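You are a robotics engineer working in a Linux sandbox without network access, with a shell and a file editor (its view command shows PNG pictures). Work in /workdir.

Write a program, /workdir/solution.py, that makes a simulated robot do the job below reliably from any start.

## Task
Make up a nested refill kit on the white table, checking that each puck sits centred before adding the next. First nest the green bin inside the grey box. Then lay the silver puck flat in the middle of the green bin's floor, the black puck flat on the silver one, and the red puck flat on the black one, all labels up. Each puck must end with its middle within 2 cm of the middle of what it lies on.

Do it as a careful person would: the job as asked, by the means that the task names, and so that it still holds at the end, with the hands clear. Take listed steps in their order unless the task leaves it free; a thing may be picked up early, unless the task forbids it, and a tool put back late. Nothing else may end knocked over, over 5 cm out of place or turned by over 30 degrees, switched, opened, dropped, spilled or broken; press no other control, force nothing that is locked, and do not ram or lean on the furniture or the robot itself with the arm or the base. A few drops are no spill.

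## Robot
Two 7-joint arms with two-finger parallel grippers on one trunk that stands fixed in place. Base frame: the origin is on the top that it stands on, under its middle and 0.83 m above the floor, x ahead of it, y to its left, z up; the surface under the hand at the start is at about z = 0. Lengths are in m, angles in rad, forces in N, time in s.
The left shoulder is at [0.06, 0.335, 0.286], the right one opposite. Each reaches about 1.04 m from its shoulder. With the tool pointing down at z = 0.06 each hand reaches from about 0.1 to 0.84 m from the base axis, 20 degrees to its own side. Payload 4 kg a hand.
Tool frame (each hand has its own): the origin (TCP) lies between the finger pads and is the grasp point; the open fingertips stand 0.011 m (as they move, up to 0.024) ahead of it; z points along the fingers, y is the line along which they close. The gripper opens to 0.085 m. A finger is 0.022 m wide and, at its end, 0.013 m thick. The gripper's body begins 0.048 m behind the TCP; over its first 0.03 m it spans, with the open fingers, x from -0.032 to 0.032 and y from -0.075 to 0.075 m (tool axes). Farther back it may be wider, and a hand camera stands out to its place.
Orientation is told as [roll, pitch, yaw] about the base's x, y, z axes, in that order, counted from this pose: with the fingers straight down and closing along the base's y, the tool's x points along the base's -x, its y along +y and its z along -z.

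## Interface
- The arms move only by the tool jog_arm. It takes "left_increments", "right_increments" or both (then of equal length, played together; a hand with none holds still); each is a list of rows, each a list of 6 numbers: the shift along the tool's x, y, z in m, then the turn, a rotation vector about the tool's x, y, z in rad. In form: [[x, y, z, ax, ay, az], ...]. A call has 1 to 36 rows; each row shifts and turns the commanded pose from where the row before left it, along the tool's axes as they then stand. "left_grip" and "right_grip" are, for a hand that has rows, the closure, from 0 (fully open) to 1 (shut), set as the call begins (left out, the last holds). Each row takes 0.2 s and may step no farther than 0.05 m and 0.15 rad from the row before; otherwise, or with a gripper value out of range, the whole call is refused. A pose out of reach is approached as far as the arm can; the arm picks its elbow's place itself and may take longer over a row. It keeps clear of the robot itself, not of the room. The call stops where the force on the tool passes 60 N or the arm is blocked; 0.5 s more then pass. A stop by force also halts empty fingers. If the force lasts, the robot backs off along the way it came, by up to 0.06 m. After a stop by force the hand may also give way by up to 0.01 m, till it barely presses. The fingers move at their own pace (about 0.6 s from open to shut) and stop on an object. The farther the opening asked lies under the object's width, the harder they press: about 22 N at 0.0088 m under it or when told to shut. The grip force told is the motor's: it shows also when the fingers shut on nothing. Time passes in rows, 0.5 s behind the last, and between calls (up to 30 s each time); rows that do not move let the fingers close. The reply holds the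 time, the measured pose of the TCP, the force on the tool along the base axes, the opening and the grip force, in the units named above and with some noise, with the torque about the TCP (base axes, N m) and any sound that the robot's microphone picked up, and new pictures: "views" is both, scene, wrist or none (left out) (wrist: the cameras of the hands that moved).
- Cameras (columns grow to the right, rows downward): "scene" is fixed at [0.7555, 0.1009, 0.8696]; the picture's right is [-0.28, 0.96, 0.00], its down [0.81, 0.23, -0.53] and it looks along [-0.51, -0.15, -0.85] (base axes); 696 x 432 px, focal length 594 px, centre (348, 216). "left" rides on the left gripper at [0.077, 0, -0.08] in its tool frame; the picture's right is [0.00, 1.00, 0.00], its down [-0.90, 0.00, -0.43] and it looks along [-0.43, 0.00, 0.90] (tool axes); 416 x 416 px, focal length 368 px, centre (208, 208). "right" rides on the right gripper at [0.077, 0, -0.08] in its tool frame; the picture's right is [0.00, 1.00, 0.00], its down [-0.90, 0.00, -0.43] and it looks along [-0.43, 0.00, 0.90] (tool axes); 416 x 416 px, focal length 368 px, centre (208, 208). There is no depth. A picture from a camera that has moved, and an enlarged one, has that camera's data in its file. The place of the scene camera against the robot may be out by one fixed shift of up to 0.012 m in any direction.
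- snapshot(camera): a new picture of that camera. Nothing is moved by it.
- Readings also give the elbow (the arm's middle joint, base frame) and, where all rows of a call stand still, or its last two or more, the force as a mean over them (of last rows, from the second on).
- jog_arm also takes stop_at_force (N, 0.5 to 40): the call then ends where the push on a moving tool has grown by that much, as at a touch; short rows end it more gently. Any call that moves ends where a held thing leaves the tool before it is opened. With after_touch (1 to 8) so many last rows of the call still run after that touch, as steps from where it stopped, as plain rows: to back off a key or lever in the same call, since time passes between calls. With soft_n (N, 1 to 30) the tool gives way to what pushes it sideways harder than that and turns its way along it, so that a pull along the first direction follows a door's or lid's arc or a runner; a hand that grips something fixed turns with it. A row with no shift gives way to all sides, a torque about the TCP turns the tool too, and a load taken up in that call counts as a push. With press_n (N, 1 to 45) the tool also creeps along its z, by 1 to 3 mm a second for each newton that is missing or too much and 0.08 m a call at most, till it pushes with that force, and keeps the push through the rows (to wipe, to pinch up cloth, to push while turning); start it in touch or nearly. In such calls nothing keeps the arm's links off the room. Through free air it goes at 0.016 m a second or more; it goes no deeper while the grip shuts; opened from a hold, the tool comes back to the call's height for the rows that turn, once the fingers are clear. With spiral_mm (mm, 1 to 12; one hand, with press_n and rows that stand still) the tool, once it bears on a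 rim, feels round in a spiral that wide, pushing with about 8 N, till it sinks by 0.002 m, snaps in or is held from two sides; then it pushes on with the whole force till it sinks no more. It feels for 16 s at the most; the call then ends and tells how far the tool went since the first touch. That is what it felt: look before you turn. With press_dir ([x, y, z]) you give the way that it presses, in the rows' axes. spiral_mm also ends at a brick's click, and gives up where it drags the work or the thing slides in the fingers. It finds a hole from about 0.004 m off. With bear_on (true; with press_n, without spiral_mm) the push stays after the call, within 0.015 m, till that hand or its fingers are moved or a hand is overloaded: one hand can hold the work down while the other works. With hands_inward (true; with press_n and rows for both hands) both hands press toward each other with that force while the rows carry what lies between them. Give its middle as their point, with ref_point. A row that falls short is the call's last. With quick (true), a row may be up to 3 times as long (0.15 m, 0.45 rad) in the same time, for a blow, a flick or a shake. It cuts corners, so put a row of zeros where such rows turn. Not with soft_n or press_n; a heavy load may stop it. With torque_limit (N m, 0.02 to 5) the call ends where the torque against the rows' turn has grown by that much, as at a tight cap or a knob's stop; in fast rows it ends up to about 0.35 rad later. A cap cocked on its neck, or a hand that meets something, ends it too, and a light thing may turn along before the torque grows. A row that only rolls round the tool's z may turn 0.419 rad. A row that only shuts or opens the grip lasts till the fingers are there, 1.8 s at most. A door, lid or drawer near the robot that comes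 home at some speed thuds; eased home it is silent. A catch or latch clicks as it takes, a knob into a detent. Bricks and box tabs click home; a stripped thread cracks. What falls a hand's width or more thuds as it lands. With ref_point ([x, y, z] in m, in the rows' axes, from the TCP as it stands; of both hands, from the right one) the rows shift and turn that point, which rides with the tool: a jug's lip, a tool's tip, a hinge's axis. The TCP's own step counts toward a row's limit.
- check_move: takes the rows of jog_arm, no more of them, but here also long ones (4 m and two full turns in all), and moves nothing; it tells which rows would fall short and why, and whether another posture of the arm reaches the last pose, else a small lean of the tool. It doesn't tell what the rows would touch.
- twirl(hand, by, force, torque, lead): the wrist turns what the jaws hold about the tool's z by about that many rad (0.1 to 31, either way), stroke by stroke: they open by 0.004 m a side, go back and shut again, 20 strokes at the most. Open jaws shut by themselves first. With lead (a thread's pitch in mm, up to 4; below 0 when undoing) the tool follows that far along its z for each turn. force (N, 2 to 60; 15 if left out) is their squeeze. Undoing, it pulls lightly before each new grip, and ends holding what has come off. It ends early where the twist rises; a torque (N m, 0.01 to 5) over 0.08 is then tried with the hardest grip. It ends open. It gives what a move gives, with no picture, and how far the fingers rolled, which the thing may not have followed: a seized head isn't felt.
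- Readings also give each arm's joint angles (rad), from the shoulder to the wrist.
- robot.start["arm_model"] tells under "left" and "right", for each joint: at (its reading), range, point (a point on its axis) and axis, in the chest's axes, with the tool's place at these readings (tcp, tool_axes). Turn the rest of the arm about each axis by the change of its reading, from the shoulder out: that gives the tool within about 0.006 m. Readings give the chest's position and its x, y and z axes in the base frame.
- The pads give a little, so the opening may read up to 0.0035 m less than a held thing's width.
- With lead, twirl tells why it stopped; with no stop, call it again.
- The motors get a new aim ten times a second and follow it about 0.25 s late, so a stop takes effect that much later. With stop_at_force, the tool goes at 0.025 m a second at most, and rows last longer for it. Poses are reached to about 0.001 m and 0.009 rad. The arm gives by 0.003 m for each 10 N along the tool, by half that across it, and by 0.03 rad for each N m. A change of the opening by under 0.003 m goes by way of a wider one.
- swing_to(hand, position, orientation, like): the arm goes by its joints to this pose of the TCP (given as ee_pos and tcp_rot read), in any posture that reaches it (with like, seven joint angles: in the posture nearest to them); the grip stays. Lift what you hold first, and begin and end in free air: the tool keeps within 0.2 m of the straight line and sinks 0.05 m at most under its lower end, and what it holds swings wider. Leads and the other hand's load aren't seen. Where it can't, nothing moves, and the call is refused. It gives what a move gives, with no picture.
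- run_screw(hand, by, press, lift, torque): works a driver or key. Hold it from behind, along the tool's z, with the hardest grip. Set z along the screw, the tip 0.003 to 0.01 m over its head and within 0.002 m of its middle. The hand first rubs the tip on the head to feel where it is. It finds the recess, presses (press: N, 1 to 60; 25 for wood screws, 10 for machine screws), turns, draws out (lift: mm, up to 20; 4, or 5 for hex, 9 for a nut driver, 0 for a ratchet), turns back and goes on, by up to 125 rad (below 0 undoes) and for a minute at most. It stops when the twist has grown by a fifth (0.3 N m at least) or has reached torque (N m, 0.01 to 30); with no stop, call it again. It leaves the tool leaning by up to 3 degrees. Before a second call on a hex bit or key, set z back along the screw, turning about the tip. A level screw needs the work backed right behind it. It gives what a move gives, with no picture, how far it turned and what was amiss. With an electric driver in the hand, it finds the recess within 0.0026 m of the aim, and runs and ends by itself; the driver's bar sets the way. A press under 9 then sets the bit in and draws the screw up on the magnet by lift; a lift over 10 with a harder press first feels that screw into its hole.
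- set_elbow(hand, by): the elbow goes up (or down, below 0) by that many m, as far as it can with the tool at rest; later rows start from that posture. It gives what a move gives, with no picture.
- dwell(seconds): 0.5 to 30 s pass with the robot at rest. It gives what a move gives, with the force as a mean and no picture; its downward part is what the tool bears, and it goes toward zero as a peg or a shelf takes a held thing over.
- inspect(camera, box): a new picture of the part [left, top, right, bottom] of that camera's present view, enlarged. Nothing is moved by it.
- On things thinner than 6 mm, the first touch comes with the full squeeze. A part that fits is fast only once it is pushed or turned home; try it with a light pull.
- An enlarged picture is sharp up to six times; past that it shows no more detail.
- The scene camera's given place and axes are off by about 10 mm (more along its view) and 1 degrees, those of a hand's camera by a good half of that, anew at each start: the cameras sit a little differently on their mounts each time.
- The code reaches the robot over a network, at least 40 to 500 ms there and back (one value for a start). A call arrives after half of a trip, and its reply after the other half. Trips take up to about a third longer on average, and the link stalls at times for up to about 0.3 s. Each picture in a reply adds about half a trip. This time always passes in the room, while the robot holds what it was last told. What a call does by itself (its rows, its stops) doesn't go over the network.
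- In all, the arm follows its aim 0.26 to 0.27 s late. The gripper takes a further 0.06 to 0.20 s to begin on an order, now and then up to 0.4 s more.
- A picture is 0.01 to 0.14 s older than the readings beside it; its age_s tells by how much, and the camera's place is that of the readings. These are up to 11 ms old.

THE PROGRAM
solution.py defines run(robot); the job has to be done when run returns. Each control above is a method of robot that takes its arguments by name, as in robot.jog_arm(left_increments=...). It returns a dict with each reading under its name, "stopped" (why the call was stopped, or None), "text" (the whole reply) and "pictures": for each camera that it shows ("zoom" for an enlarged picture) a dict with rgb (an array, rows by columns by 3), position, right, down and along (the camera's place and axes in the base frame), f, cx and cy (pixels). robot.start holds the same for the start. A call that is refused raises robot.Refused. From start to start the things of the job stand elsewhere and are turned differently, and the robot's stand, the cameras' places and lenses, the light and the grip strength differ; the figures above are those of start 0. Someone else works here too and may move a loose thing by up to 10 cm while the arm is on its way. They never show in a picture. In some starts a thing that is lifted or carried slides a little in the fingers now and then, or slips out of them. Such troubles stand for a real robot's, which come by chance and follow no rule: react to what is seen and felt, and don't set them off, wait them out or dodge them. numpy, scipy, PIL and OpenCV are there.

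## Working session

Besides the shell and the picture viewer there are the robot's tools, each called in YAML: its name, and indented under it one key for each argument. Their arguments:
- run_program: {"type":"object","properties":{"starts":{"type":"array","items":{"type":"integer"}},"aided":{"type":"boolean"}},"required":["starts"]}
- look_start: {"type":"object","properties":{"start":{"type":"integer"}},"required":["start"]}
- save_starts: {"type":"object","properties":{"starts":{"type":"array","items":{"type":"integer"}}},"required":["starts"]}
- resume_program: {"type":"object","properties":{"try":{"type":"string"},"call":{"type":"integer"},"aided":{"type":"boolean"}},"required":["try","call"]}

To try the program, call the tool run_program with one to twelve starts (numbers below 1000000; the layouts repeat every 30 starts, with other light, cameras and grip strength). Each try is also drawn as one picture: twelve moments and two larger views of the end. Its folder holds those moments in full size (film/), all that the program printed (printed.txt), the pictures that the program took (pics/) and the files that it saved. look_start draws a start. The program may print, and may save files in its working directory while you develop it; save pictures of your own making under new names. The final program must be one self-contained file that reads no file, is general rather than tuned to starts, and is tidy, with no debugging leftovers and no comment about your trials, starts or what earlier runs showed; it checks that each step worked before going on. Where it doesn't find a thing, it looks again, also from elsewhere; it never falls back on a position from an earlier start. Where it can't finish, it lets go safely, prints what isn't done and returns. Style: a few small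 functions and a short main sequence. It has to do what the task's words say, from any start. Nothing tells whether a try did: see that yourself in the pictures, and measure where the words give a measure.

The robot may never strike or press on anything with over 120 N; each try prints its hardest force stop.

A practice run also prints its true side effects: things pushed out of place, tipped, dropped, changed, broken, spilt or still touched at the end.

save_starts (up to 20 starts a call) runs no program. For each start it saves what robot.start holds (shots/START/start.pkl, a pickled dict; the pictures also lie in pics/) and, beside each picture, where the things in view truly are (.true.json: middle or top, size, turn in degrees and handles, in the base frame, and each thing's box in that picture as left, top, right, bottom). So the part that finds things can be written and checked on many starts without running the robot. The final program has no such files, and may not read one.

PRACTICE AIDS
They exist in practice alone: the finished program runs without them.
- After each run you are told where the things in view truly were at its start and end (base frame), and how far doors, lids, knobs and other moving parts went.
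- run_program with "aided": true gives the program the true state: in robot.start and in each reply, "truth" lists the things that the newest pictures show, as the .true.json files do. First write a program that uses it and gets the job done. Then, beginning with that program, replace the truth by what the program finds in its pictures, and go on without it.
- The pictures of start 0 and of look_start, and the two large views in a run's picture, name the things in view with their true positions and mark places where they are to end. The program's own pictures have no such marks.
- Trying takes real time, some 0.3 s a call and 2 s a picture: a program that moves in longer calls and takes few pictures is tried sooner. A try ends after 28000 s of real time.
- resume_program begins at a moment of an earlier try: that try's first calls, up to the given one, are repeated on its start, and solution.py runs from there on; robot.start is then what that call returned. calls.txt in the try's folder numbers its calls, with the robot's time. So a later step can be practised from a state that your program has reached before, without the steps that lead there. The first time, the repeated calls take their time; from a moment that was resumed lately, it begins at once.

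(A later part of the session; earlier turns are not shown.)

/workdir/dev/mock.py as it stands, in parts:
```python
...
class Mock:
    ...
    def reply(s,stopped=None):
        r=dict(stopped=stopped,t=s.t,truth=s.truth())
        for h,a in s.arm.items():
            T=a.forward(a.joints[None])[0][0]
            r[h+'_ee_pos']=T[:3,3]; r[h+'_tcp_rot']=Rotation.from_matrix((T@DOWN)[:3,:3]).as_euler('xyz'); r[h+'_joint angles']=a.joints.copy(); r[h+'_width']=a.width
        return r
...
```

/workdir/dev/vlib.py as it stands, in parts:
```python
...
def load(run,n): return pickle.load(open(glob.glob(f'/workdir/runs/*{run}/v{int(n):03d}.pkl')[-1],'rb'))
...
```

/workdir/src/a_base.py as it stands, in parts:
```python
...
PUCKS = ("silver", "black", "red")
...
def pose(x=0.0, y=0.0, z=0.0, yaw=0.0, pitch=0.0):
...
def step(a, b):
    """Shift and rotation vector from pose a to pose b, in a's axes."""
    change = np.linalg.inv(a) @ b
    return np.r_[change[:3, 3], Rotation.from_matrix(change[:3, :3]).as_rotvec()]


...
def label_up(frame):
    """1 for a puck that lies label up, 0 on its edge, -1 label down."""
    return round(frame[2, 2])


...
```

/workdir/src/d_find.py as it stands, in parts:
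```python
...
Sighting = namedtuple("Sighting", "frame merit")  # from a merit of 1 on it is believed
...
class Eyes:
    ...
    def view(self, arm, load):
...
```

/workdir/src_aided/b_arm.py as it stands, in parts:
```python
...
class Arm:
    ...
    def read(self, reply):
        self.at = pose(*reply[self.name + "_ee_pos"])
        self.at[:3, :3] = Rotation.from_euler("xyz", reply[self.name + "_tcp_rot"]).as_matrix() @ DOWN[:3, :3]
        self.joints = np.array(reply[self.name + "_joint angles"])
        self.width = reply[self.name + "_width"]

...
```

```bash
cd /workdir && cat > dev/z_debug.py <<'E'


# ================================================================ development only
import pickle as _pickle
from itertools import combinations as _comb
_S = dict(n=-1, cell=None, out={})

def _truth(truth, cell):
    th = cell.things; out = {}; held = cell.load.name if cell.load else None
    pk = [x for x in truth if x['name'] == 'puck']
    if len(pk) == 3: names = PUCKS
    else:
        last = _S.setdefault('last', {})
        where = {n: (cell.load.arm.at if n == held else last.get(n, pose(9, 9))) for n in PUCKS}
        names = min(_comb(PUCKS, len(pk)), key=lambda c: sum(min(0.15, np.linalg.norm(where[n][:3, 3] - p['centre']), np.linalg.norm(th.get(n, pose(9))[:3, 3] - p['centre'])) for n, p in zip(c, pk)))
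    for n, p in zip(names, pk): out[n] = pose(*p['centre'][:2], np.mean(p['foot_top_z'])); out[n + '_tilt'] = p['tilt']
    for x in truth:
        if x['name'] == 'parts bin': out['bin'] = pose(*x['centre'][:2], x['foot_top_z'][0], np.radians(x['yaw'])); out['bin_tilt'] = x['tilt']
        if x['name'] == 'parts box': out['box'] = pose(*x['centre'][:2], 0, np.radians(x['yaw']))
        if x['name'] == 'spare box': out['box'] = pose(*x['top'][:2], 0, np.radians(x['yaw']))
        if x['name'] == 'ring binder': out['binder'] = pose(*x['centre'][:2], 0, np.radians(x['yaw'] + 90))
    _S.setdefault('last', {}).update(out)
    return out

class _Robot:
    def __init__(s, r): s.r = r; s.start = r.start; s.Refused = r.Refused; s.calls = 0
    def __getattr__(s, k):
        def call(**kw):
            s.calls += 1; reply = getattr(s.r, k)(**kw); cell = _S['cell']; _S['t'] = reply.get('t', 0)
            if k == 'snapshot':
                _S['n'] += 1; _S['out'] = _truth(reply['truth'], cell) if 'truth' in reply else {}; load = cell.load
                _S['dump'] = dict(cam=kw['camera'], pic=reply['pictures'][kw['camera']], truth=reply.get('truth'), known=dict(cell.things), out=_S['out'], held=load.name if load else None, grasp=load.grasp if load else None, arms=[(a.at, a.joints, a.width) for a in cell.arms], shifts=dict(cell.eyes.shifts), call=s.calls)
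                _pickle.dump(_S['dump'], open(f"v{_S['n']:03d}.pkl", 'wb'))
            return reply
        return call

_Cell, _find, _run, _pick, _release = Cell, find, run, pick, release
class Cell(_Cell):
    def __init__(s, robot):
        super().__init__(robot); _S['cell'] = s
        if 'truth' in robot.start: _truth(robot.start['truth'], s)

def find(view, things, name):
    f, m = _find(view, things, name); t = _S['out'].get(name); n = _S['n']
    if n > 4 or m > 1:
        txt = f"  v{n} z{view.frame[2, 3]:.2f} {name} m{m:.1f}" + (f" at {np.round(f[:3, 3], 3)} up{label_up(f)}" if f is not None else '')
        if t is not None and f is not None:
            e = (f - t)[:3, 3] * 1000
            txt += f" err {np.round(e)} tilt {_S['out'].get(name + '_tilt')}" + (' BAD' if m > 1 and np.linalg.norm(e) > (20 if view.frame[2, 3] > 0.45 else 8) else ' MISS' if m <= 1 else '')
        elif m > 1 and _S['out']: txt += ' GHOST'
        print(txt)
    return Sighting(f, m)

def pick(cell, name, plan, replan):
    print(f"plan {name} {plan.arm.name} cost {plan.cost:.1f} w {plan.width} pitch {np.degrees(np.arcsin(plan.pick[2, 0])):.0f} to {np.round(plan.put[:3, 3], 3)} t={_S.get('t')} call {cell.robot.calls}")
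    _pick(cell, name, plan, replan)

def release(cell, tool):
    print('release', cell.load.name, np.round(step(tool, cell.load.arm.at)[:3] * 1000), cell.load.arm.width)
    _release(cell, tool)

def run(robot):
    _run(_Robot(robot)); print('T', _S.get('t'))
E
cat > build.sh <<'E'
#!/bin/bash
cd /workdir; cat src/a_base.py src/b_arm.py src/c_clear.py src/d_see.py src/d_find.py src/e_job.py "$@" > solution.py; python3 -m pyflakes solution.py 2>/dev/null; python3 -c "import ast;ast.parse(open('solution.py').read())"; wc solution.py
E
chmod +x build.sh; ./build.sh dev/z_debug.py
```

```text
 1201  7076 57638 solution.py
```

run_program:
  starts: [60,62,63,65,66,69,71,74]
  aided: true

```text
start 60: the program ran to its end; ended at 312 s after 130 calls; force stops 0; side effects: none; picture: runs/010_start60/film.png
truly, at the start (base frame, m): parts bin middle [0.309, 0.269, 0.036], turned -94.0 degrees; spare box top [0.211, 0.036, 0.004], turned -111.0 degrees; puck middle [0.543, -0.114, 0.01], turned 23.0 degrees; puck middle [0.131, -0.155, 0.01], turned -118.0 degrees; puck middle [0.307, -0.393, 0.01], turned 77.0 degrees; cross screwdriver middle [0.46, -0.167, 0.015], turned -84.0 degrees; ring binder middle [0.5, 0.45, 0.159], turned -90.0 degrees; clipboard middle [0.56, 0.183, 0.009], turned 0.0 degrees; hex key set middle [0.5, -0.45, 0.014], turned -100.0 degrees; parts box middle [0.211, 0.036, 0.03], turned -111.0 degrees
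truly, at the end (base frame, m): parts bin middle [0.204, 0.037, 0.04], turned 159.0 degrees; spare box top [0.211, 0.036, 0.004], turned -111.0 degrees; puck middle [0.213, 0.034, 0.017], turned -55.0 degrees; first green parts bin top [0.205, 0.037, 0.007], turned 159.0 degrees; puck middle [0.213, 0.034, 0.036], turned -163.0 degrees; puck middle [0.21, 0.032, 0.054], turned 32.0 degrees; spray bottle trigger middle [0.42, -0.633, 0.225], turned to -0.0 degrees (shut 0.0, open 20.0); ring binder middle [0.5, 0.45, 0.159], turned -90.0 degrees
truly, parts that move: spray bottle trigger turns from 0 (shut) to 20 (open) degrees: -0 at the start, -0 to -0 on the way, -0 at the end
0.18 silver m1.9 at [ 0.59  -0.045  0.01 ] up1 err [ 0. -0.  0.] tilt 0
Trouble: stopped in row 11 (right hand): the held thing left the tool; the commanded pose is now the measured one
  v18 z0.33 silver m1.1 at [0.491 0.015 0.01 ] up1 err [-2. -2. -3.] tilt 10
plan silver right cost 2.2 w 0.066 pitch 0 to [0.215 0.03  0.033] t=0 call 62
  v19 z0.23 silver m1.9 at [0.492 0.016 0.01 ] up1 err [-1. -1. -3.] tilt 10
  v20 z0.18 silver m1.4 at [0.491 0.015 0.01 ] up1 err [-2. -2. -3.] tilt 10
Trouble: stopped in row 7 (right hand): the held thing left the tool; the commanded pose is now the measured one
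  v21 z0.33 silver m1.9 at [0.497 0.011 0.01 ] up1 err [-1. -2. -3.] tilt 9
plan silver right cost 2.1 w 0.066 pitch 0 to [0.215 0.03  0.033] t=0 call 76
  v22 z0.23 silver m1.6 at [0.499 0.011 0.01 ] up1 err [-0. -1. -3.] tilt 9
  v23 z0.18 silver m1.9 at [0.498 0.012 0.01 ] up1 err [-1. -0. -3.] tilt 9
  v24 z0.23 bin m3.2 at [0.207 0.035 0.004] up1 err [-1. -1.  0.] tilt 0
  v25 z0.18 bin m2.7 at [0.207 0.035 0.004] up1 err [-1. -1.  0.] tilt 0
release silver [-0.  0. -1.] 0.0381
  v26 z0.23 silver m2.5 at [0.212 0.035 0.016] up1 err [-0.  1. -0.] tilt 0
plan black left cost 3.2 w 0.066 pitch -8 to [0.212 0.033 0.053] t=221.3 call 94
  v27 z0.21 black m2.8 at [ 0.131 -0.155  0.01 ] up1 err [ 0. -0.  0.] tilt 0
  v28 z0.16 black m2.8 at [ 0.131 -0.155  0.01 ] up1 err [ 0. -0.  0.] tilt 0
  v29 z0.21 bin m3.7 at [0.204 0.036 0.004] up1 err [-0. -1.  0.] tilt 0
  v29 z0.21 silver m2.7 at [0.212 0.034 0.017] up1 err [ 0. -0.  0.] tilt 0
  v30 z0.19 bin m3.3 at [0.204 0.035 0.004] up1 err [ 0. -2.  0.] tilt 0
release black [ 1. -0.  1.] 0.0382
  v31 z0.21 black m2.8 at [0.213 0.033 0.036] up1 err [ 1. -1.  0.] tilt 0
plan red right cost 1.8 w 0.066 pitch 8 to [0.215 0.033 0.072] t=269.4 call 112
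  v32 z0.24 red m2.6 at [ 0.306 -0.392  0.01 ] up1 err [-1.  1.  0.] tilt 0
  v33 z0.19 red m2.6 at [ 0.306 -0.392  0.01 ] up1 err [-1.  1.  0.] tilt 0
  v34 z0.24 bin m2.4 at [0.203 0.038 0.004] up1 err [-1.  1.  0.] tilt 0
  v34 z0.24 black m2.5 at [0.212 0.035 0.036] up1 err [0. 1. 0.] tilt 0
  v35 z0.23 bin m2.3 at [0.203 0.038 0.004] up1 err [-1.  1.  0.] tilt 0
release red [-2. -2.  1.] 0.0378
  v36 z0.24 red m2.7 at [0.209 0.033 0.055] up1 err [-1.  1.  0.] tilt 0
The bin sits on the box, 9 mm off its middle.
The silver sits on the bin, 10 mm off its middle.
The black sits on the silver, 2 mm off its middle.
The red sits on the black, 3 mm off its middle.
T 311.7

start 62: the program ran to its end; ended at 316 s after 129 calls; force stops 0; side effects: none; picture: runs/010_start62/film.png
truly, at the start (base frame, m): parts bin middle [0.302, 0.422, 0.036], turned -178.0 degrees; spare box top [0.224, -0.111, 0.004], turned 80.0 degrees; puck middle [0.443, -0.068, 0.01], turned -18.0 degrees; puck middle [0.153, 0.016, 0.01], turned 72.0 degrees; puck middle [0.302, -0.266, 0.01], turned 126.0 degrees; ring binder middle [0.55, 0.5, 0.159], turned -90.0 degrees; cross screwdriver middle [0.51, -0.201, 0.015], turned -84.0 degrees; parts box middle [0.224, -0.111, 0.03], turned 80.0 degrees; clipboard middle [0.61, 0.149, 0.009], turned 0.0 degrees
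truly, at the end (base frame, m): parts bin middle [0.219, -0.106, 0.04], turned 170.0 degrees; spare box top [0.224, -0.111, 0.004], turned 80.0 degrees; puck middle [0.227, -0.107, 0.017], turned 40.0 degrees; first green parts bin top [0.22, -0.106, 0.007], turned 170.0 degrees; puck middle [0.226, -0.108, 0.036], turned -82.0 degrees; puck middle [0.224, -0.11, 0.054], turned 115.0 degrees; spray bottle trigger middle [0.47, -0.583, 0.225], turned to -0.0 degrees (shut 0.0, open 20.0)
truly, parts that move: spray bottle trigger turns from 0 (shut) to 20 (open) degrees: -0 at the start, -0 to -0 on the way, -0 at the end
1.0 at [ 0.42  -0.079  0.01 ] up1 err [ 3. -1.  0.] tilt 0 MISS
  v17 z0.50 silver m1.5 at [ 0.413 -0.082  0.01 ] up1 err [-4. -4.  0.] tilt 0
plan silver left cost 2.3 w 0.066 pitch 0 to [ 0.235 -0.114  0.033] t=173.7 call 61
  v18 z0.23 silver m1.8 at [ 0.416 -0.078  0.01 ] up1 err [-1. -0.  0.] tilt 0
  v19 z0.18 silver m2.2 at [ 0.416 -0.078  0.01 ] up1 err [-1.  0.  0.] tilt 0
Trouble: stopped in row 7 (left hand): the held thing left the tool; the commanded pose is now the measured one
  v20 z0.33 silver m1.8 at [ 0.41  -0.067  0.01 ] up1 err [-1.  1.  0.] tilt 0
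plan silver left cost 2.2 w 0.066 pitch 0 to [ 0.235 -0.114  0.033] t=0 call 76
  v21 z0.23 silver m1.9 at [ 0.41  -0.067  0.01 ] up1 err [-1.  1.  0.] tilt 0
  v22 z0.18 silver m1.6 at [ 0.41  -0.068  0.01 ] up1 err [-1. -0.  0.] tilt 0
  v23 z0.23 bin m3.6 at [ 0.222 -0.108  0.004] up1 err [-2. -1.  0.] tilt 0
  v24 z0.18 bin m3.2 at [ 0.223 -0.108  0.004] up1 err [-1. -1.  0.] tilt 0
release silver [-1.  1. -4.] 0.0373
  v25 z0.23 silver m2.6 at [ 0.226 -0.107  0.017] up1 err [-1. -1.  0.] tilt 0
plan black left cost 3.5 w 0.066 pitch -8 to [ 0.227 -0.109  0.053] t=0 call 92
  v26 z0.22 black m2.7 at [0.155 0.015 0.01 ] up1 err [ 2. -1.  0.] tilt 0
  v27 z0.17 black m2.6 at [0.154 0.016 0.01 ] up1 err [ 1. -0.  0.] tilt 0
  v28 z0.22 bin m3.8 at [ 0.218 -0.108  0.004] up1 err [-1. -2.  0.] tilt 0
  v28 z0.22 silver m2.6 at [ 0.226 -0.108  0.017] up1 err [-1. -2.  0.] tilt 0
  v29 z0.19 bin m3.5 at [ 0.218 -0.108  0.004] up1 err [-1. -2.  0.] tilt 0
release black [-0. -0. -1.] 0.0379
  v30 z0.22 black m2.8 at [ 0.225 -0.109  0.036] up1 err [-1. -1.  0.] tilt 0
plan red left cost 1.7 w 0.066 pitch 8 to [ 0.226 -0.107  0.072] t=0 call 108
  v31 z0.24 red m2.7 at [ 0.301 -0.266  0.01 ] up1 err [-1.  0.  0.] tilt 0
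  v32 z0.25 red m2.7 at [ 0.301 -0.266  0.01 ] up1 err [-1. -0.  0.] tilt 0
  v33 z0.20 red m2.7 at [ 0.302 -0.266  0.01 ] up1 err [-0. -0.  0.] tilt 0
  v34 z0.25 bin m2.5 at [ 0.217 -0.108  0.004] up1 err [-2. -2.  0.] tilt 0
  v34 z0.25 black m1.4 at [ 0.224 -0.109  0.036] up1 err [-2. -1.  0.] tilt 0
  v35 z0.24 bin m2.5 at [ 0.217 -0.107  0.004] up1 err [-2. -1.  0.] tilt 0
release red [1. 0. 1.] 0.0375
  v36 z0.25 red m2.8 at [ 0.223 -0.11   0.055] up1 err [-1. -0.  0.] tilt 0
The bin sits on the box, 14 mm off its middle.
The silver sits on the bin, 9 mm off its middle.
The black sits on the silver, 2 mm off its middle.
The red sits on the black, 1 mm off its middle.
T 315.6

start 63: the program ran to its end; ended at 214 s after 86 calls; force stops 0; side effects: none; picture: runs/010_start63/film.png
truly, at the start (base frame, m): parts bin middle [0.38, 0.382, 0.036], turned -6.0 degrees; spare box top [0.268, 0.126, 0.004], turned -72.0 degrees; puck middle [0.261, -0.024, 0.01], turned 15.0 degrees; first green parts bin top [0.379, 0.382, 0.003], turned -6.0 degrees; puck middle [0.119, -0.042, 0.01], turned 127.0 degrees; puck middle [0.147, -0.205, 0.01], turned 165.0 degrees; ring binder middle [0.55, 0.5, 0.159], turned -90.0 degrees; cross screwdriver middle [0.51, -0.076, 0.015], turned -84.0 degrees; parts box middle [0.268, 0.126, 0.03], turned -72.0 degrees; clipboard middle [0.61, 0.274, 0.009], turned 0.0 degrees
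truly, at the end (base frame, m): parts bin middle [0.27, 0.124, 0.04], turned 17.0 degrees; puck middle [0.26, 0.122, 0.017], turned 8.0 degrees; puck middle [0.26, 0.122, 0.036], turned 108.0 degrees; puck middle [0.262, 0.116, 0.054], turned 49.0 degrees; spray bottle trigger middle [0.47, -0.583, 0.225], turned to -0.0 degrees (shut 0.0, open 20.0)
truly, parts that move: spray bottle trigger turns from 0 (shut) to 20 (open) degrees: -0 at the start, -0 to -0 on the way, -0 at the end
z0.34 bin m2.5 at [0.38  0.378 0.   ] up1 err [ 0. -4.  0.] tilt 0
plan bin left cost 0.7 w 0.04 pitch -8 to [0.324 0.142 0.076] t=0 call 15
  v6 z0.29 bin m4.4 at [0.379 0.381 0.   ] up1 err [-1. -1.  0.] tilt 0
  v7 z0.22 bin m4.1 at [0.379 0.381 0.   ] up1 err [-1. -1.  0.] tilt 0
  v8 z0.15 bin m2.4 at [0.379 0.381 0.   ] up1 err [-1. -1.  0.] tilt 0
  v9 z0.29 box m3.0 at [0.264 0.129 0.   ] up1 err [-4.  3.  0.] tilt None
release bin [ 3. -0.  0.] 0.0124
  v10 z0.29 bin m4.1 at [0.267 0.124 0.004] up1 err [-1.  1.  0.] tilt 0
  v11 z0.34 box m3.4 at [0.268 0.125 0.   ] up1 err [ 0. -1.  0.] tilt None
  v11 z0.34 bin m4.1 at [0.268 0.123 0.004] up1 err [ 0. -0.  0.] tilt 0
plan silver left cost 2.2 w 0.066 pitch -8 to [0.26  0.118 0.034] t=0 call 35
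  v12 z0.23 silver m2.4 at [ 0.26  -0.026  0.01 ] up1 err [-1. -2.  0.] tilt 0
  v13 z0.18 silver m2.4 at [ 0.261 -0.025  0.01 ] up1 err [-0. -1.  0.] tilt 0
  v14 z0.23 bin m4.0 at [0.269 0.122 0.004] up1 err [ 1. -1.  0.] tilt 0
  v15 z0.18 bin m3.3 at [0.268 0.122 0.004] up1 err [ 0. -1.  0.] tilt 0
release silver [-3.  1. -0.] 0.0379
  v16 z0.23 silver m2.4 at [0.259 0.121 0.017] up1 err [-1. -1.  0.] tilt 0
plan black left cost 2.6 w 0.066 pitch -16 to [0.258 0.117 0.054] t=0 call 51
  v17 z0.21 black m2.7 at [ 0.118 -0.044  0.01 ] up1 err [-1. -2.  0.] tilt 0
  v18 z0.16 black m2.6 at [ 0.119 -0.043  0.01 ] up1 err [-0. -1.  0.] tilt 0
  v19 z0.21 bin m4.2 at [0.269 0.122 0.004] up1 err [-1. -2.  0.] tilt 0
  v19 z0.21 silver m2.6 at [0.258 0.121 0.017] up1 err [-2. -1.  0.] tilt 0
  v20 z0.19 bin m3.8 at [0.269 0.122 0.004] up1 err [-1. -2.  0.] tilt 0
release black [-1. -1. -1.] 0.038
  v21 z0.21 black m2.7 at [0.259 0.121 0.036] up1 err [-1. -2.  0.] tilt 0
plan red left cost 1.6 w 0.066 pitch -8 to [0.259 0.119 0.072] t=0 call 68
  v22 z0.23 red m2.7 at [ 0.148 -0.205  0.01 ] up1 err [ 1. -0.  0.] tilt 0
  v23 z0.18 red m2.7 at [ 0.148 -0.205  0.01 ] up1 err [1. 0. 0.] tilt 0
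  v24 z0.23 bin m3.8 at [0.27  0.122 0.004] up1 err [-0. -2.  0.] tilt 0
  v24 z0.23 black m2.7 at [0.259 0.121 0.036] up1 err [-1. -2.  0.] tilt 0
  v25 z0.22 bin m3.7 at [0.27  0.122 0.004] up1 err [ 0. -2.  0.] tilt 0
release red [ 2. -2. -3.] 0.0375
  v26 z0.23 red m2.7 at [0.262 0.115 0.055] up1 err [-0. -1.  0.] tilt 0
The bin sits on the box, 4 mm off its middle.
The silver sits on the bin, 12 mm off its middle.
The black sits on the silver, 1 mm off its middle.
The red sits on the black, 6 mm off its middle.
T 213.9

start 65: the program ran to its end; ended at 209 s after 91 calls; force stops 0; side effects: none; picture: runs/010_start65/film.png
truly, at the start (base frame, m): parts bin middle [0.232, 0.393, 0.036], turned -74.0 degrees; spare box top [0.223, -0.015, 0.004], turned -84.0 degrees; puck middle [0.378, -0.062, 0.01], turned -171.0 degrees; puck middle [0.074, -0.112, 0.01], turned 45.0 degrees; puck middle [0.204, -0.233, 0.01], turned -2.0 degrees; ring binder middle [0.55, 0.4, 0.159], turned -90.0 degrees; cross screwdriver middle [0.51, -0.303, 0.015], turned -84.0 degrees; parts box middle [0.223, -0.015, 0.03], turned -84.0 degrees; clipboard middle [0.61, 0.047, 0.009], turned 0.0 degrees
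truly, at the end (base frame, m): parts bin middle [0.228, -0.01, 0.04], turned 6.0 degrees; puck middle [0.218, -0.017, 0.017], turned 111.0 degrees; puck middle [0.215, -0.016, 0.036], turned 75.0 degrees; puck middle [0.217, -0.014, 0.054], turned -8.0 degrees
6] t=51.8 call 17
  v6 z0.27 bin m4.0 at [0.232 0.392 0.   ] up1 err [ 0. -1.  0.] tilt 0
  v7 z0.20 bin m3.9 at [0.233 0.394 0.   ] up1 err [1. 1. 0.] tilt 0
  v8 z0.13 bin m2.3 at [0.233 0.394 0.   ] up1 err [1. 1. 0.] tilt 0
  v9 z0.27 box m1.6 at [ 0.222 -0.012  0.   ] up1 err [-1.  3.  0.] tilt None
release bin [ 1.  3. -1.] 0.0125
  v10 z0.27 bin m4.2 at [ 0.229 -0.012  0.004] up1 err [ 1. -2.  0.] tilt 0
  v11 z0.33 box m3.1 at [ 0.224 -0.017  0.   ] up1 err [ 1. -2.  0.] tilt None
  v11 z0.33 bin m4.0 at [ 0.229 -0.012  0.004] up1 err [ 1. -2.  0.] tilt 0
plan silver left cost 2.3 w 0.066 pitch 0 to [ 0.22  -0.013  0.033] t=0 call 38
  v12 z0.23 silver m2.0 at [ 0.379 -0.063  0.01 ] up1 err [ 1. -1.  0.] tilt 0
  v13 z0.18 silver m1.9 at [ 0.379 -0.062  0.01 ] up1 err [1. 0. 0.] tilt 0
  v14 z0.23 bin m3.5 at [ 0.229 -0.011  0.004] up1 err [ 1. -1.  0.] tilt 0
  v15 z0.19 bin m3.0 at [ 0.228 -0.011  0.004] up1 err [ 0. -1.  0.] tilt 0
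release silver [ 1.  3. -1.] 0.0378
  v16 z0.24 silver m2.6 at [ 0.217 -0.018  0.016] up1 err [-1. -1.  0.] tilt 0
plan black left cost 2.7 w 0.066 pitch -8 to [ 0.217 -0.02   0.053] t=0 call 55
  v17 z0.23 black m2.8 at [ 0.075 -0.113  0.01 ] up1 err [ 1. -1.  0.] tilt 0
  v18 z0.23 black m2.8 at [ 0.073 -0.113  0.01 ] up1 err [-1. -1.  0.] tilt 0
  v19 z0.17 black m2.7 at [ 0.074 -0.113  0.01 ] up1 err [-0. -1.  0.] tilt 0
  v20 z0.23 bin m3.7 at [ 0.228 -0.011  0.004] up1 err [-0. -1.  0.] tilt 0
  v20 z0.23 silver m2.7 at [ 0.217 -0.018  0.017] up1 err [-1. -1.  0.] tilt 0
  v21 z0.20 bin m3.4 at [ 0.228 -0.011  0.004] up1 err [ 0. -1.  0.] tilt 0
release black [-2.  2. -2.] 0.0379
  v22 z0.22 black m2.7 at [ 0.214 -0.018  0.036] up1 err [-1. -2.  0.] tilt 0
plan red left cost 1.4 w 0.066 pitch 8 to [ 0.214 -0.016  0.072] t=0 call 73
  v23 z0.25 red m2.7 at [ 0.204 -0.234  0.01 ] up1 err [-0. -1.  0.] tilt 0
  v24 z0.20 red m2.7 at [ 0.204 -0.234  0.01 ] up1 err [-0. -1.  0.] tilt 0
  v25 z0.25 bin m2.1 at [ 0.229 -0.011  0.004] up1 err [ 1. -1.  0.] tilt 0
  v25 z0.25 black m2.5 at [ 0.215 -0.017  0.036] up1 err [ 0. -1.  0.] tilt 0
  v26 z0.24 bin m2.1 at [ 0.229 -0.011  0.004] up1 err [ 1. -1.  0.] tilt 0
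release red [-1. -3. -2.] 0.038
  v27 z0.24 red m2.8 at [ 0.218 -0.015  0.055] up1 err [ 1. -1.  0.] tilt 0
The bin sits on the box, 7 mm off its middle.
The silver sits on the bin, 13 mm off its middle.
The black sits on the silver, 2 mm off its middle.
The red sits on the black, 3 mm off its middle.
T 209.1

start 66: the program ran to its end; ended at 252 s after 99 calls; force stops 0; side effects: none; picture: runs/010_start66/film.png
truly, at the start (base frame, m): parts bin middle [0.237, 0.277, 0.036], turned 116.0 degrees; spare box top [0.284, 0.009, 0.004], turned -4.0 degrees; puck middle [0.446, -0.106, 0.01], turned -146.0 degrees; first green parts bin top [0.238, 0.277, 0.003], turned 116.0 degrees; puck middle [0.119, -0.066, 0.01], turned 3.0 degrees; puck middle [0.41, -0.202, 0.01], turned -122.0 degrees; ring binder middle [0.55, 0.45, 0.159], turned -90.0 degrees; cross screwdriver middle [0.51, -0.258, 0.015], turned -84.0 degrees; parts box middle [0.284, 0.009, 0.03], turned -4.0 degrees; clipboard middle [0.61, 0.092, 0.009], turned 0.0 degrees
truly, at the end (base frame, m): parts bin middle [0.282, 0.014, 0.04], turned 83.0 degrees; puck middle [0.282, 0.005, 0.017], turned -159.0 degrees; puck middle [0.283, 0.006, 0.036], turned -22.0 degrees; puck middle [0.284, 0.006, 0.054], turned -171.0 degrees; spray bottle trigger middle [0.47, -0.633, 0.225], turned to -0.0 degrees (shut 0.0, open 20.0)
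truly, parts that move: spray bottle trigger turns from 0 (shut) to 20 (open) degrees: -0 at the start, -0 to -0 on the way, -0 at the end
] up1 err [1. 1. 0.] tilt 0
plan bin left cost 1.5 w 0.04 pitch -8 to [ 0.275 -0.046  0.076] t=84.0 call 27
  v9 z0.27 bin m4.3 at [0.28  0.348 0.   ] up1 err [-1.  1.  0.] tilt 0
  v10 z0.20 bin m3.7 at [0.281 0.347 0.   ] up1 err [0. 0. 0.] tilt 0
  v11 z0.13 bin m2.1 at [0.282 0.347 0.   ] up1 err [ 1. -0.  0.] tilt 0
  v12 z0.27 box m1.6 at [0.285 0.011 0.   ] up1 err [1. 2. 0.] tilt None
release bin [ 0.  1. -1.] 0.0124
  v13 z0.27 bin m4.2 at [0.282 0.014 0.004] up1 err [-0.  1.  0.] tilt 0
  v14 z0.32 box m3.8 at [0.283 0.012 0.   ] up1 err [-1.  3.  0.] tilt None
  v14 z0.32 bin m4.0 at [0.281 0.015 0.004] up1 err [-1.  2.  0.] tilt 0
plan silver left cost 2.1 w 0.066 pitch 0 to [0.28  0.006 0.033] t=0 call 47
  v15 z0.22 silver m2.1 at [ 0.447 -0.106  0.01 ] up1 err [1. 0. 0.] tilt 0
  v16 z0.22 silver m1.9 at [ 0.446 -0.106  0.01 ] up1 err [0. 0. 0.] tilt 0
  v17 z0.17 silver m1.6 at [ 0.446 -0.105  0.01 ] up1 err [-0.  1.  0.] tilt 0
  v18 z0.22 bin m3.6 at [0.283 0.014 0.004] up1 err [1. 1. 0.] tilt 0
  v19 z0.17 bin m3.0 at [0.282 0.013 0.004] up1 err [ 0. -0.  0.] tilt 0
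release silver [ 1.  0. -2.] 0.0381
  v20 z0.22 silver m2.3 at [0.282 0.006 0.016] up1 err [0. 1. 0.] tilt 0
plan black left cost 2.7 w 0.066 pitch -8 to [0.284 0.006 0.053] t=0 call 65
  v21 z0.21 black m2.8 at [ 0.119 -0.065  0.01 ] up1 err [0. 1. 0.] tilt 0
  v22 z0.15 black m2.6 at [ 0.119 -0.066  0.01 ] up1 err [0. 0. 0.] tilt 0
  v23 z0.21 bin m3.8 at [0.283 0.014 0.004] up1 err [1. 0. 0.] tilt 0
  v23 z0.21 silver m2.3 at [0.283 0.006 0.016] up1 err [1. 1. 0.] tilt 0
  v24 z0.18 bin m3.4 at [0.283 0.014 0.004] up1 err [ 1. -0.  0.] tilt 0
release black [ 1. -0.  1.] 0.038
  v25 z0.21 black m2.8 at [0.284 0.006 0.036] up1 err [1. 0. 0.] tilt 0
plan red left cost 1.3 w 0.066 pitch -8 to [0.286 0.006 0.072] t=0 call 81
  v26 z0.21 red m2.8 at [ 0.409 -0.201  0.01 ] up1 err [-1.  1.  0.] tilt 0
  v27 z0.15 red m2.8 at [ 0.41  -0.202  0.01 ] up1 err [-0.  0.  0.] tilt 0
  v28 z0.21 bin m3.8 at [0.283 0.015 0.004] up1 err [1. 1. 0.] tilt 0
  v28 z0.21 black m2.7 at [0.283 0.007 0.036] up1 err [0. 1. 0.] tilt 0
  v29 z0.20 bin m3.7 at [0.283 0.014 0.004] up1 err [1. 0. 0.] tilt 0
release red [0. 1. 1.] 0.038
  v30 z0.21 red m2.8 at [0.284 0.006 0.055] up1 err [0. 0. 0.] tilt 0
The bin sits on the box, 3 mm off its middle.
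The silver sits on the bin, 9 mm off its middle.
The black sits on the silver, 1 mm off its middle.
The red sits on the black, 1 mm off its middle.
T 251.6

start 69: the program ran to its end; ended at 210 s after 86 calls; force stops 0; side effects: none; picture: runs/010_start69/film.png
truly, at the start (base frame, m): parts bin middle [0.257, 0.294, 0.036], turned 9.0 degrees; spare box top [0.343, 0.113, 0.004], turned -78.0 degrees; puck middle [0.428, -0.155, 0.01], turned -161.0 degrees; puck middle [0.13, -0.026, 0.01], turned 129.0 degrees; puck middle [0.201, -0.337, 0.01], turned 103.0 degrees; ring binder middle [0.55, 0.4, 0.159], turned -90.0 degrees; parts box middle [0.343, 0.113, 0.03], turned -78.0 degrees; clipboard middle [0.61, 0.198, 0.009], turned 0.0 degrees; cross screwdriver middle [0.51, -0.152, 0.015], turned -84.0 degrees
truly, at the end (base frame, m): parts bin middle [0.348, 0.115, 0.04], turned 12.0 degrees; spare box top [0.343, 0.113, 0.004], turned -78.0 degrees; puck middle [0.339, 0.111, 0.017], turned -162.0 degrees; first green parts bin top [0.347, 0.115, 0.007], turned 12.0 degrees; puck middle [0.339, 0.115, 0.036], turned 34.0 degrees; puck middle [0.339, 0.109, 0.054], turned 7.0 degrees
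one
  v5 z0.34 bin m2.5 at [0.257 0.297 0.   ] up1 err [-0.  3.  0.] tilt 0
plan bin right cost 0.8 w 0.04 pitch 8 to [0.401 0.126 0.076] t=53.5 call 17
  v6 z0.30 bin m4.2 at [0.258 0.295 0.   ] up1 err [1. 1. 0.] tilt 0
  v7 z0.23 bin m3.7 at [0.257 0.296 0.   ] up1 err [0. 2. 0.] tilt 0
  v8 z0.16 bin m2.2 at [0.257 0.297 0.   ] up1 err [-0.  3.  0.] tilt 0
  v9 z0.30 box m1.2 at [0.343 0.11  0.   ] up1 err [ 0. -3.  0.] tilt None
release bin [-1.  2. -1.] 0.0125
  v10 z0.30 bin m4.1 at [0.346 0.116 0.004] up1 err [1. 2. 0.] tilt 0
  v11 z0.33 box m3.2 at [0.345 0.11  0.   ] up1 err [ 2. -3.  0.] tilt None
  v11 z0.33 bin m3.9 at [0.347 0.113 0.004] up1 err [ 2. -1.  0.] tilt 0
plan silver right cost 2.1 w 0.066 pitch 0 to [0.338 0.111 0.033] t=0 call 35
  v12 z0.23 silver m2.0 at [ 0.43  -0.153  0.01 ] up1 err [2. 2. 0.] tilt 0
  v13 z0.18 silver m2.0 at [ 0.43  -0.153  0.01 ] up1 err [2. 2. 0.] tilt 0
  v14 z0.23 bin m3.2 at [0.347 0.114 0.004] up1 err [ 2. -0.  0.] tilt 0
  v15 z0.18 bin m2.6 at [0.346 0.112 0.004] up1 err [ 1. -2.  0.] tilt 0
release silver [ 1. -1. -2.] 0.0371
  v16 z0.23 silver m2.5 at [0.341 0.112 0.017] up1 err [2. 2. 0.] tilt 0
plan black right cost 3.0 w 0.066 pitch -16 to [0.338 0.116 0.054] t=0 call 51
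  v17 z0.20 black m2.8 at [ 0.132 -0.027  0.01 ] up1 err [ 2. -1.  0.] tilt 0
  v18 z0.15 black m2.6 at [ 0.132 -0.027  0.01 ] up1 err [ 2. -1.  0.] tilt 0
  v19 z0.20 bin m4.0 at [0.348 0.112 0.004] up1 err [-0. -3.  0.] tilt 0
  v19 z0.20 silver m2.6 at [0.339 0.109 0.017] up1 err [ 0. -1.  0.] tilt 0
  v20 z0.18 bin m3.7 at [0.348 0.112 0.004] up1 err [-0. -3.  0.] tilt 0
release black [-2.  0.  4.] 0.0375
  v21 z0.21 black m2.7 at [0.339 0.113 0.036] up1 err [-0. -2.  0.] tilt 0
plan red right cost 2.5 w 0.066 pitch -24 to [0.338 0.106 0.074] t=0 call 67
  v22 z0.19 red m2.7 at [ 0.204 -0.338  0.01 ] up1 err [ 3. -1.  0.] tilt 0
  v23 z0.14 red m2.7 at [ 0.204 -0.337  0.01 ] up1 err [ 3. -0.  0.] tilt 0
  v24 z0.19 bin m4.1 at [0.348 0.112 0.004] up1 err [-0. -3.  0.] tilt 0
  v24 z0.19 black m2.7 at [0.34  0.112 0.036] up1 err [ 1. -3.  0.] tilt 0
  v25 z0.19 bin m4.1 at [0.348 0.112 0.004] up1 err [ 0. -3.  0.] tilt 0
release red [ 2.  0. -3.] 0.0371
  v26 z0.19 red m2.8 at [0.339 0.106 0.055] up1 err [-0. -3.  0.] tilt 0
The bin sits on the box, 3 mm off its middle.
The silver sits on the bin, 9 mm off its middle.
The black sits on the silver, 4 mm off its middle.
The red sits on the black, 6 mm off its middle.
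T 209.4

start 71: the program ran to its end; ended at 2789 s after 1041 calls; force stops 0; side effects: none; picture: runs/010_start71/film.png
truly, at the start (base frame, m): parts bin middle [0.282, 0.713, 0.036], turned 3.0 degrees; spare box top [0.229, 0.521, 0.004], turned -72.0 degrees; puck middle [0.49, 0.319, 0.01], turned 70.0 degrees; first green parts bin top [0.281, 0.713, 0.003], turned 3.0 degrees; puck middle [0.027, 0.445, 0.01], turned -125.0 degrees; puck middle [0.043, 0.224, 0.01], turned 153.0 degrees; spray bottle middle [0.47, -0.22, 0.135], turned -90.0 degrees; hex key set middle [0.55, 0.0, 0.014], turned -100.0 degrees; parts box middle [0.229, 0.521, 0.03], turned -72.0 degrees; cross screwdriver middle [0.412, 0.25, 0.015], turned -84.0 degrees; sponge middle [0.28, -0.23, 0.016]
truly, at the end (base frame, m): parts bin middle [0.232, 0.525, 0.04], turned 17.0 degrees; spare box top [0.229, 0.521, 0.004], turned -72.0 degrees; puck middle [0.223, 0.521, 0.017], turned 64.0 degrees; first green parts bin top [0.231, 0.525, 0.007], turned 17.0 degrees; puck middle [0.225, 0.521, 0.036], turned -120.0 degrees; parts box middle [0.229, 0.521, 0.03], turned -72.0 degrees; spray bottle middle [0.47, -0.22, 0.135], turned -90.0 degrees; sponge middle [0.28, -0.23, 0.016]
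truly, parts that move: spray bottle trigger turns from 0 (shut) to 20 (open) degrees: -0 at the start, -0 to -0 on the way, -0 at the end
at [ 0.7   -0.143  0.01 ] up1
  v316 z0.51 red m0.0
  v317 z0.51 red m0.0
  v318 z0.73 red m0.0
Trouble: the red cannot be found
  v319 z0.33 red m0.0
  v320 z0.51 red m0.0
  v321 z0.51 red m0.0
  v322 z0.51 red m0.0
  v323 z0.51 red m0.0
  v324 z0.51 red m0.1 at [ 0.511 -0.02   0.01 ] up1 err [ 466. -325.    0.] tilt 0 MISS
  v325 z0.51 red m0.0
  v326 z0.51 red m0.2 at [ 0.52  -0.001  0.01 ] up1
  v327 z0.51 red m0.0
  v328 z0.51 red m0.0
  v329 z0.51 red m0.0
  v330 z0.51 red m0.0
  v331 z0.51 red m0.0
  v332 z0.73 red m0.0
Trouble: the red cannot be found
  v333 z0.33 red m0.0
  v334 z0.51 red m0.0
  v335 z0.51 red m0.0
  v336 z0.51 red m0.0
  v337 z0.51 red m0.0
  v338 z0.51 red m-0.0 at [ 0.511 -0.019  0.01 ] up1 err [ 466. -324.    0.] tilt 0 MISS
  v339 z0.51 red m0.0
  v340 z0.51 red m0.8 at [ 0.558 -0.002  0.01 ] up1
  v341 z0.51 red m0.0
  v342 z0.51 red m0.0
  v343 z0.51 red m0.0
  v344 z0.51 red m0.0
  v345 z0.51 red m0.0
  v346 z0.73 red m0.0
Trouble: the red cannot be found
  v347 z0.33 red m0.0
  v348 z0.51 red m0.0
  v349 z0.51 red m0.0
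  v350 z0.51 red m0.0
  v351 z0.51 red m0.0
  v352 z0.51 red m-0.0 at [ 0.51  -0.019  0.01 ] up1 err [ 465. -324.    0.] tilt 0 MISS
  v353 z0.51 red m0.0
  v354 z0.51 red m0.8 at [ 0.558 -0.003  0.01 ] up1
  v355 z0.51 red m0.0
  v356 z0.51 red m0.0
  v357 z0.51 red m0.1 at [ 0.7   -0.145  0.01 ] up1
  v358 z0.51 red m0.0
  v359 z0.51 red m0.0
  v360 z0.73 red m0.0
Trouble: the red cannot be found
  v361 z0.33 red m0.0
  v362 z0.51 red m0.0
  v363 z0.51 red m0.0
  v364 z0.51 red m0.0
  v365 z0.51 red m0.0
  v366 z0.51 red m0.0 at [ 0.51  -0.022  0.01 ] up1 err [ 465. -327.    0.] tilt 0 MISS
  v367 z0.51 red m0.0
  v368 z0.51 red m0.0
  v369 z0.51 red m0.0
  v370 z0.51 red m0.0
  v371 z0.51 red m0.1 at [ 0.7   -0.143  0.01 ] up1
  v372 z0.51 red m0.0
  v373 z0.51 red m0.0
  v374 z0.73 red m0.0
Trouble: the red cannot be found
  v375 z0.33 red m0.0
  v376 z0.51 red m0.0
  v377 z0.51 red m0.0
  v378 z0.51 red m0.0
  v379 z0.51 red m0.0
  v380 z0.51 red m0.0 at [ 0.51 -0.02  0.01] up1 err [ 465. -325.    0.] tilt 0 MISS
  v381 z0.51 red m0.0
  v382 z0.51 red m0.0
  v383 z0.51 red m0.0
  v384 z0.51 red m0.0
  v385 z0.51 red m0.0
  v386 z0.51 red m0.0
  v387 z0.51 red m0.0
  v388 z0.73 red m0.0
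Trouble: the red cannot be found
The bin sits on the box, 4 mm off its middle.
The silver sits on the bin, 10 mm off its middle.
The black sits on the silver, 3 mm off its middle.
NOT DONE: the red on the black
T 2788.5

start 74: the program ran to its end; ended at 237 s after 89 calls; force stops 0; side effects: none; picture: runs/010_start74/film.png
truly, at the start (base frame, m): parts bin middle [0.244, 0.406, 0.036], turned -164.0 degrees; spare box top [0.376, 0.19, 0.004], turned 50.0 degrees; puck middle [0.421, 0.01, 0.01], turned -58.0 degrees; puck middle [0.088, 0.074, 0.01], turned 54.0 degrees; puck middle [0.301, -0.121, 0.01], turned 11.0 degrees; ring binder middle [0.55, 0.5, 0.159], turned -90.0 degrees; parts box middle [0.376, 0.19, 0.03], turned 50.0 degrees; cross screwdriver middle [0.51, -0.098, 0.015], turned -84.0 degrees
truly, at the end (base frame, m): parts bin middle [0.38, 0.194, 0.04], turned 140.0 degrees; spare box top [0.376, 0.19, 0.004], turned 50.0 degrees; puck middle [0.388, 0.184, 0.017], turned 45.0 degrees; first green parts bin top [0.381, 0.193, 0.007], turned 140.0 degrees; puck middle [0.388, 0.184, 0.036], turned -82.0 degrees; puck middle [0.388, 0.185, 0.054], turned 19.0 degrees; spray bottle trigger middle [0.47, -0.583, 0.225], turned to -0.0 degrees (shut 0.0, open 20.0)
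truly, parts that move: spray bottle trigger turns from 0 (shut) to 20 (open) degrees: -0 at the start, -0 to -0 on the way, -0 at the end
.34 box m4.6 at [0.377 0.195 0.   ] up1 err [1. 5. 0.] tilt None
  v5 z0.34 bin m0.0
plan bin left cost 2.0 w 0.04 pitch -8 to [0.408 0.234 0.088] t=0 call 15
  v6 z0.29 bin m4.5 at [0.242 0.403 0.   ] up1 err [-2. -3.  0.] tilt 0
  v7 z0.22 bin m4.0 at [0.241 0.405 0.   ] up1 err [-3. -1.  0.] tilt 0
  v8 z0.15 bin m2.6 at [0.244 0.407 0.   ] up1 err [0. 1. 0.] tilt 0
  v9 z0.28 box m1.4 at [0.373 0.192 0.   ] up1 err [-3.  2.  0.] tilt None
release bin [-1. -1. -1.] 0.0031
  v10 z0.27 bin m3.5 at [0.374 0.194 0.004] up1 err [-6.  0.  0.] tilt 0
  v11 z0.34 box m3.3 at [0.37 0.19 0.  ] up1 err [-6. -0.  0.] tilt None
  v11 z0.34 bin m3.6 at [0.378 0.194 0.004] up1 err [-2.  0.  0.] tilt 0
plan silver left cost 2.3 w 0.066 pitch 0 to [0.385 0.188 0.033] t=0 call 35
  v12 z0.24 silver m2.1 at [0.418 0.011 0.01 ] up1 err [-3.  1.  0.] tilt 0
  v13 z0.18 silver m2.3 at [0.42  0.011 0.01 ] up1 err [-1.  1.  0.] tilt 0
  v14 z0.24 bin m3.0 at [0.379 0.192 0.004] up1 err [-1. -2.  0.] tilt 0
  v15 z0.19 bin m2.7 at [0.38  0.193 0.004] up1 err [-0. -1.  0.] tilt 0
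release silver [-2.  2.  3.] 0.0371
  v16 z0.24 silver m2.5 at [0.388 0.181 0.016] up1 err [-0. -3.  0.] tilt 0
plan black right cost 2.9 w 0.066 pitch 8 to [0.39  0.182 0.053] t=153.3 call 54
  v17 z0.23 black m2.7 at [0.087 0.074 0.01 ] up1 err [-1. -0.  0.] tilt 0
  v18 z0.18 black m2.7 at [0.087 0.074 0.01 ] up1 err [-1. -0.  0.] tilt 0
  v19 z0.23 bin m2.4 at [0.381 0.195 0.004] up1 err [1. 1. 0.] tilt 0
  v19 z0.23 silver m2.4 at [0.388 0.183 0.016] up1 err [-0. -1.  0.] tilt 0
  v20 z0.20 bin m2.4 at [0.381 0.193 0.004] up1 err [ 1. -1.  0.] tilt 0
release black [ 2. -0. -2.] 0.038
  v21 z0.23 black m2.7 at [0.388 0.183 0.036] up1 err [-0.  0.  0.] tilt 0
plan red right cost 1.4 w 0.066 pitch -8 to [0.389 0.185 0.072] t=0 call 71
  v22 z0.21 red m2.7 at [ 0.301 -0.121  0.01 ] up1 err [ 0. -0.  0.] tilt 0
  v23 z0.15 red m2.8 at [ 0.301 -0.121  0.01 ] up1 err [ 0. -0.  0.] tilt 0
  v24 z0.21 bin m3.5 at [0.381 0.194 0.004] up1 err [ 1. -0.  0.] tilt 0
  v24 z0.21 black m2.7 at [0.388 0.183 0.036] up1 err [-0.  0.  0.] tilt 0
  v25 z0.20 bin m3.4 at [0.381 0.194 0.004] up1 err [1. 0. 0.] tilt 0
release red [ 0. -1. -1.] 0.038
  v26 z0.20 red m2.8 at [0.388 0.185 0.055] up1 err [-0. -0.  0.] tilt 0
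The bin sits on the box, 12 mm off its middle.
The silver sits on the bin, 12 mm off its middle.
The black sits on the silver, 0 mm off its middle.
The red sits on the black, 2 mm off its middle.
T 236.6
```

```bash
cd /workdir && grep -n "" runs/010_start71/printed.txt | sed -n 28,62p | cut -c1-150; grep -h "Trouble" runs/010_start*/printed.txt | cut -c1-80 | sort | uniq -c; grep -E "BAD|GHOST" runs/010_start*/printed.txt | cut -c1-150 | head -20; head -32 runs/010_start62/printed.txt | cut -c1-140 | tail -22
```

```text
28:  v18 z0.12 black m2.6 at [0.027 0.446 0.01 ] up1 err [0. 1. 0.] tilt 0
29:  v19 z0.18 bin m3.5 at [0.231 0.524 0.004] up1 err [1. 0. 0.] tilt 0
30:  v19 z0.18 silver m2.2 at [0.222 0.52  0.017] up1 err [-0.  0.  0.] tilt 0
31:  v20 z0.15 bin m3.7 at [0.231 0.524 0.004] up1 err [1. 0. 0.] tilt 0
32:release black [-0.  1. -2.] 0.0376
33:  v21 z0.17 black m2.7 at [0.225 0.521 0.036] up1 err [-0.  0.  0.] tilt 0
34:  v22 z0.51 red m1.7 at [0.042 0.224 0.01 ] up1 err [-1.  0.  0.] tilt 0
35:plan red left cost 3.7 w 0.066 pitch -32 to [0.219 0.529 0.074] t=0 call 67
36:  v23 z0.17 red m2.7 at [0.043 0.222 0.01 ] up1 err [ 0. -2.  0.] tilt 0
37:  v24 z0.12 red m2.6 at [0.043 0.223 0.01 ] up1 err [-0. -1.  0.] tilt 0
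38:Trouble: the red is not in the fingers
39:  v25 z0.33 red m0.0
40:  v26 z0.51 red m0.0
41:  v27 z0.51 red m0.0
42:  v28 z0.51 red m0.0
43:  v29 z0.51 red m0.0
44:  v30 z0.51 red m0.7 at [ 0.553 -0.013  0.01 ] up1 err [ 508. -318.    0.] tilt 0 MISS
45:  v31 z0.51 red m0.0
46:  v32 z0.51 red m0.0
47:  v33 z0.51 red m0.0
48:  v34 z0.51 red m0.0
49:  v35 z0.51 red m0.0
50:  v36 z0.51 red m0.0
51:  v37 z0.51 red m0.0
52:  v38 z0.73 red m0.0
53:Trouble: the red cannot be found
54:  v39 z0.33 red m0.0
55:  v40 z0.51 red m0.0
56:  v41 z0.51 red m0.0
57:  v42 z0.51 red m0.0
58:  v43 z0.51 red m0.0
59:  v44 z0.51 red m0.4 at [ 0.543 -0.062  0.01 ] up1 err [ 498. -367.    0.] tilt 0 MISS
60:  v45 z0.51 red m0.0
61:  v46 z0.51 red m0.1 at [ 0.516 -0.023  0.01 ] up1
62:  v47 z0.51 red m0.0
      1 Trouble: stopped in row 11 (right hand): the held thing left the tool; the comma
      1 Trouble: stopped in row 7 (left hand): the held thing left the tool; the command
      1 Trouble: stopped in row 7 (right hand): the held thing left the tool; the comman
      1 Trouble: stopped in row 9 (left hand): the held thing left the tool; the command
      1 Trouble: the bin is not clear for the fingers
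     26 Trouble: the red cannot be found
      1 Trouble: the red is not in the fingers
      1 Trouble: the silver is not in the fingers
runs/010_start60/printed.txt:  v1 z0.51 box m1.2 at [ 0.743 -0.563  0.   ] up1 err [ 532. -599.    0.] tilt None BAD
runs/010_start60/printed.txt:  v2 z0.50 binder m5.8 at [0.498 0.456 0.   ] up1 GHOST
runs/010_start62/printed.txt:  v2 z0.51 binder m3.3 at [0.552 0.51  0.   ] up1 GHOST
runs/010_start62/printed.txt:  v4 z0.51 binder m3.0 at [0.545 0.498 0.   ] up1 GHOST
runs/010_start63/printed.txt:  v2 z0.52 binder m4.6 at [0.55  0.503 0.   ] up1 GHOST
runs/010_start63/printed.txt:  v4 z0.52 binder m3.1 at [0.547 0.495 0.   ] up1 GHOST
runs/010_start66/printed.txt:  v2 z0.50 binder m2.3 at [0.444 0.547 0.   ] up1 GHOST
runs/010_start66/printed.txt:  v3 z0.50 binder m10.8 at [0.553 0.415 0.   ] up1 err [  3. -35.   0.] tilt None BAD
runs/010_start71/printed.txt:  v4 z0.51 binder m2.5 at [0.551 0.887 0.   ] up1 GHOST
runs/010_start74/printed.txt:  v2 z0.52 binder m3.2 at [0.559 0.515 0.   ] up1 GHOST
runs/010_start74/printed.txt:  v4 z0.52 binder m2.1 at [0.543 0.507 0.   ] up1 GHOST
  v2 z0.51 black m2.8 at [0.154 0.02  0.01 ] up1 err [1. 4. 0.] tilt 0
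  v3 z0.51 binder m26.1 at [0.549 0.507 0.   ] up1 err [-1.  7.  0.] tilt None
  v3 z0.51 bin m4.3 at [0.301 0.425 0.   ] up1 err [-1.  3.  0.] tilt 0
  v4 z0.51 binder m3.0 at [0.545 0.498 0.   ] up1 GHOST
  v4 z0.51 bin m4.1 at [0.298 0.422 0.   ] up1 err [-4. -0.  0.] tilt 0
  v5 z0.32 box m4.2 at [ 0.224 -0.109  0.   ] up1 err [-0.  2.  0.] tilt None
  v5 z0.32 bin m0.0
plan bin left cost 1.6 w 0.04 pitch 16 to [ 0.166 -0.096  0.076] t=64.7 call 17
  v6 z0.31 bin m4.1 at [0.301 0.42  0.   ] up1 err [-1. -2.  0.] tilt 0
  v7 z0.28 bin m4.4 at [0.303 0.42  0.   ] up1 err [ 1. -2.  0.] tilt 0
  v8 z0.25 bin m3.2 at [0.304 0.422 0.   ] up1 err [ 2. -0.  0.] tilt 0
  v9 z0.20 bin m3.7 at [0.304 0.423 0.   ] up1 err [2. 1. 0.] tilt 0
  v10 z0.13 bin m2.3 at [0.303 0.424 0.   ] up1 err [1. 2. 0.] tilt 0
  v11 z0.27 box m1.7 at [ 0.228 -0.109  0.   ] up1 err [4. 2. 0.] tilt None
release bin [-1.  0. -4.] 0.0122
  v12 z0.27 bin m3.8 at [ 0.224 -0.111  0.004] up1 err [ 0. -4.  0.] tilt 0
  v13 z0.33 box m2.8 at [ 0.227 -0.117  0.   ] up1 err [ 3. -6.  0.] tilt None
  v13 z0.33 bin m3.8 at [ 0.226 -0.112  0.004] up1 err [ 2. -5.  0.] tilt 0
plan silver left cost 2.1 w 0.066 pitch 0 to [ 0.235 -0.114  0.033] t=0 call 40
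  v14 z0.23 silver m1.7 at [ 0.444 -0.068  0.01 ] up1 err [ 1. -0.  0.] tilt 0
  v15 z0.18 silver m1.9 at [ 0.444 -0.068  0.01 ] up1 err [1. 0. 0.] tilt 0
Trouble: stopped in row 9 (left hand): the held thing left the tool; the commanded pose is now the measured one
```

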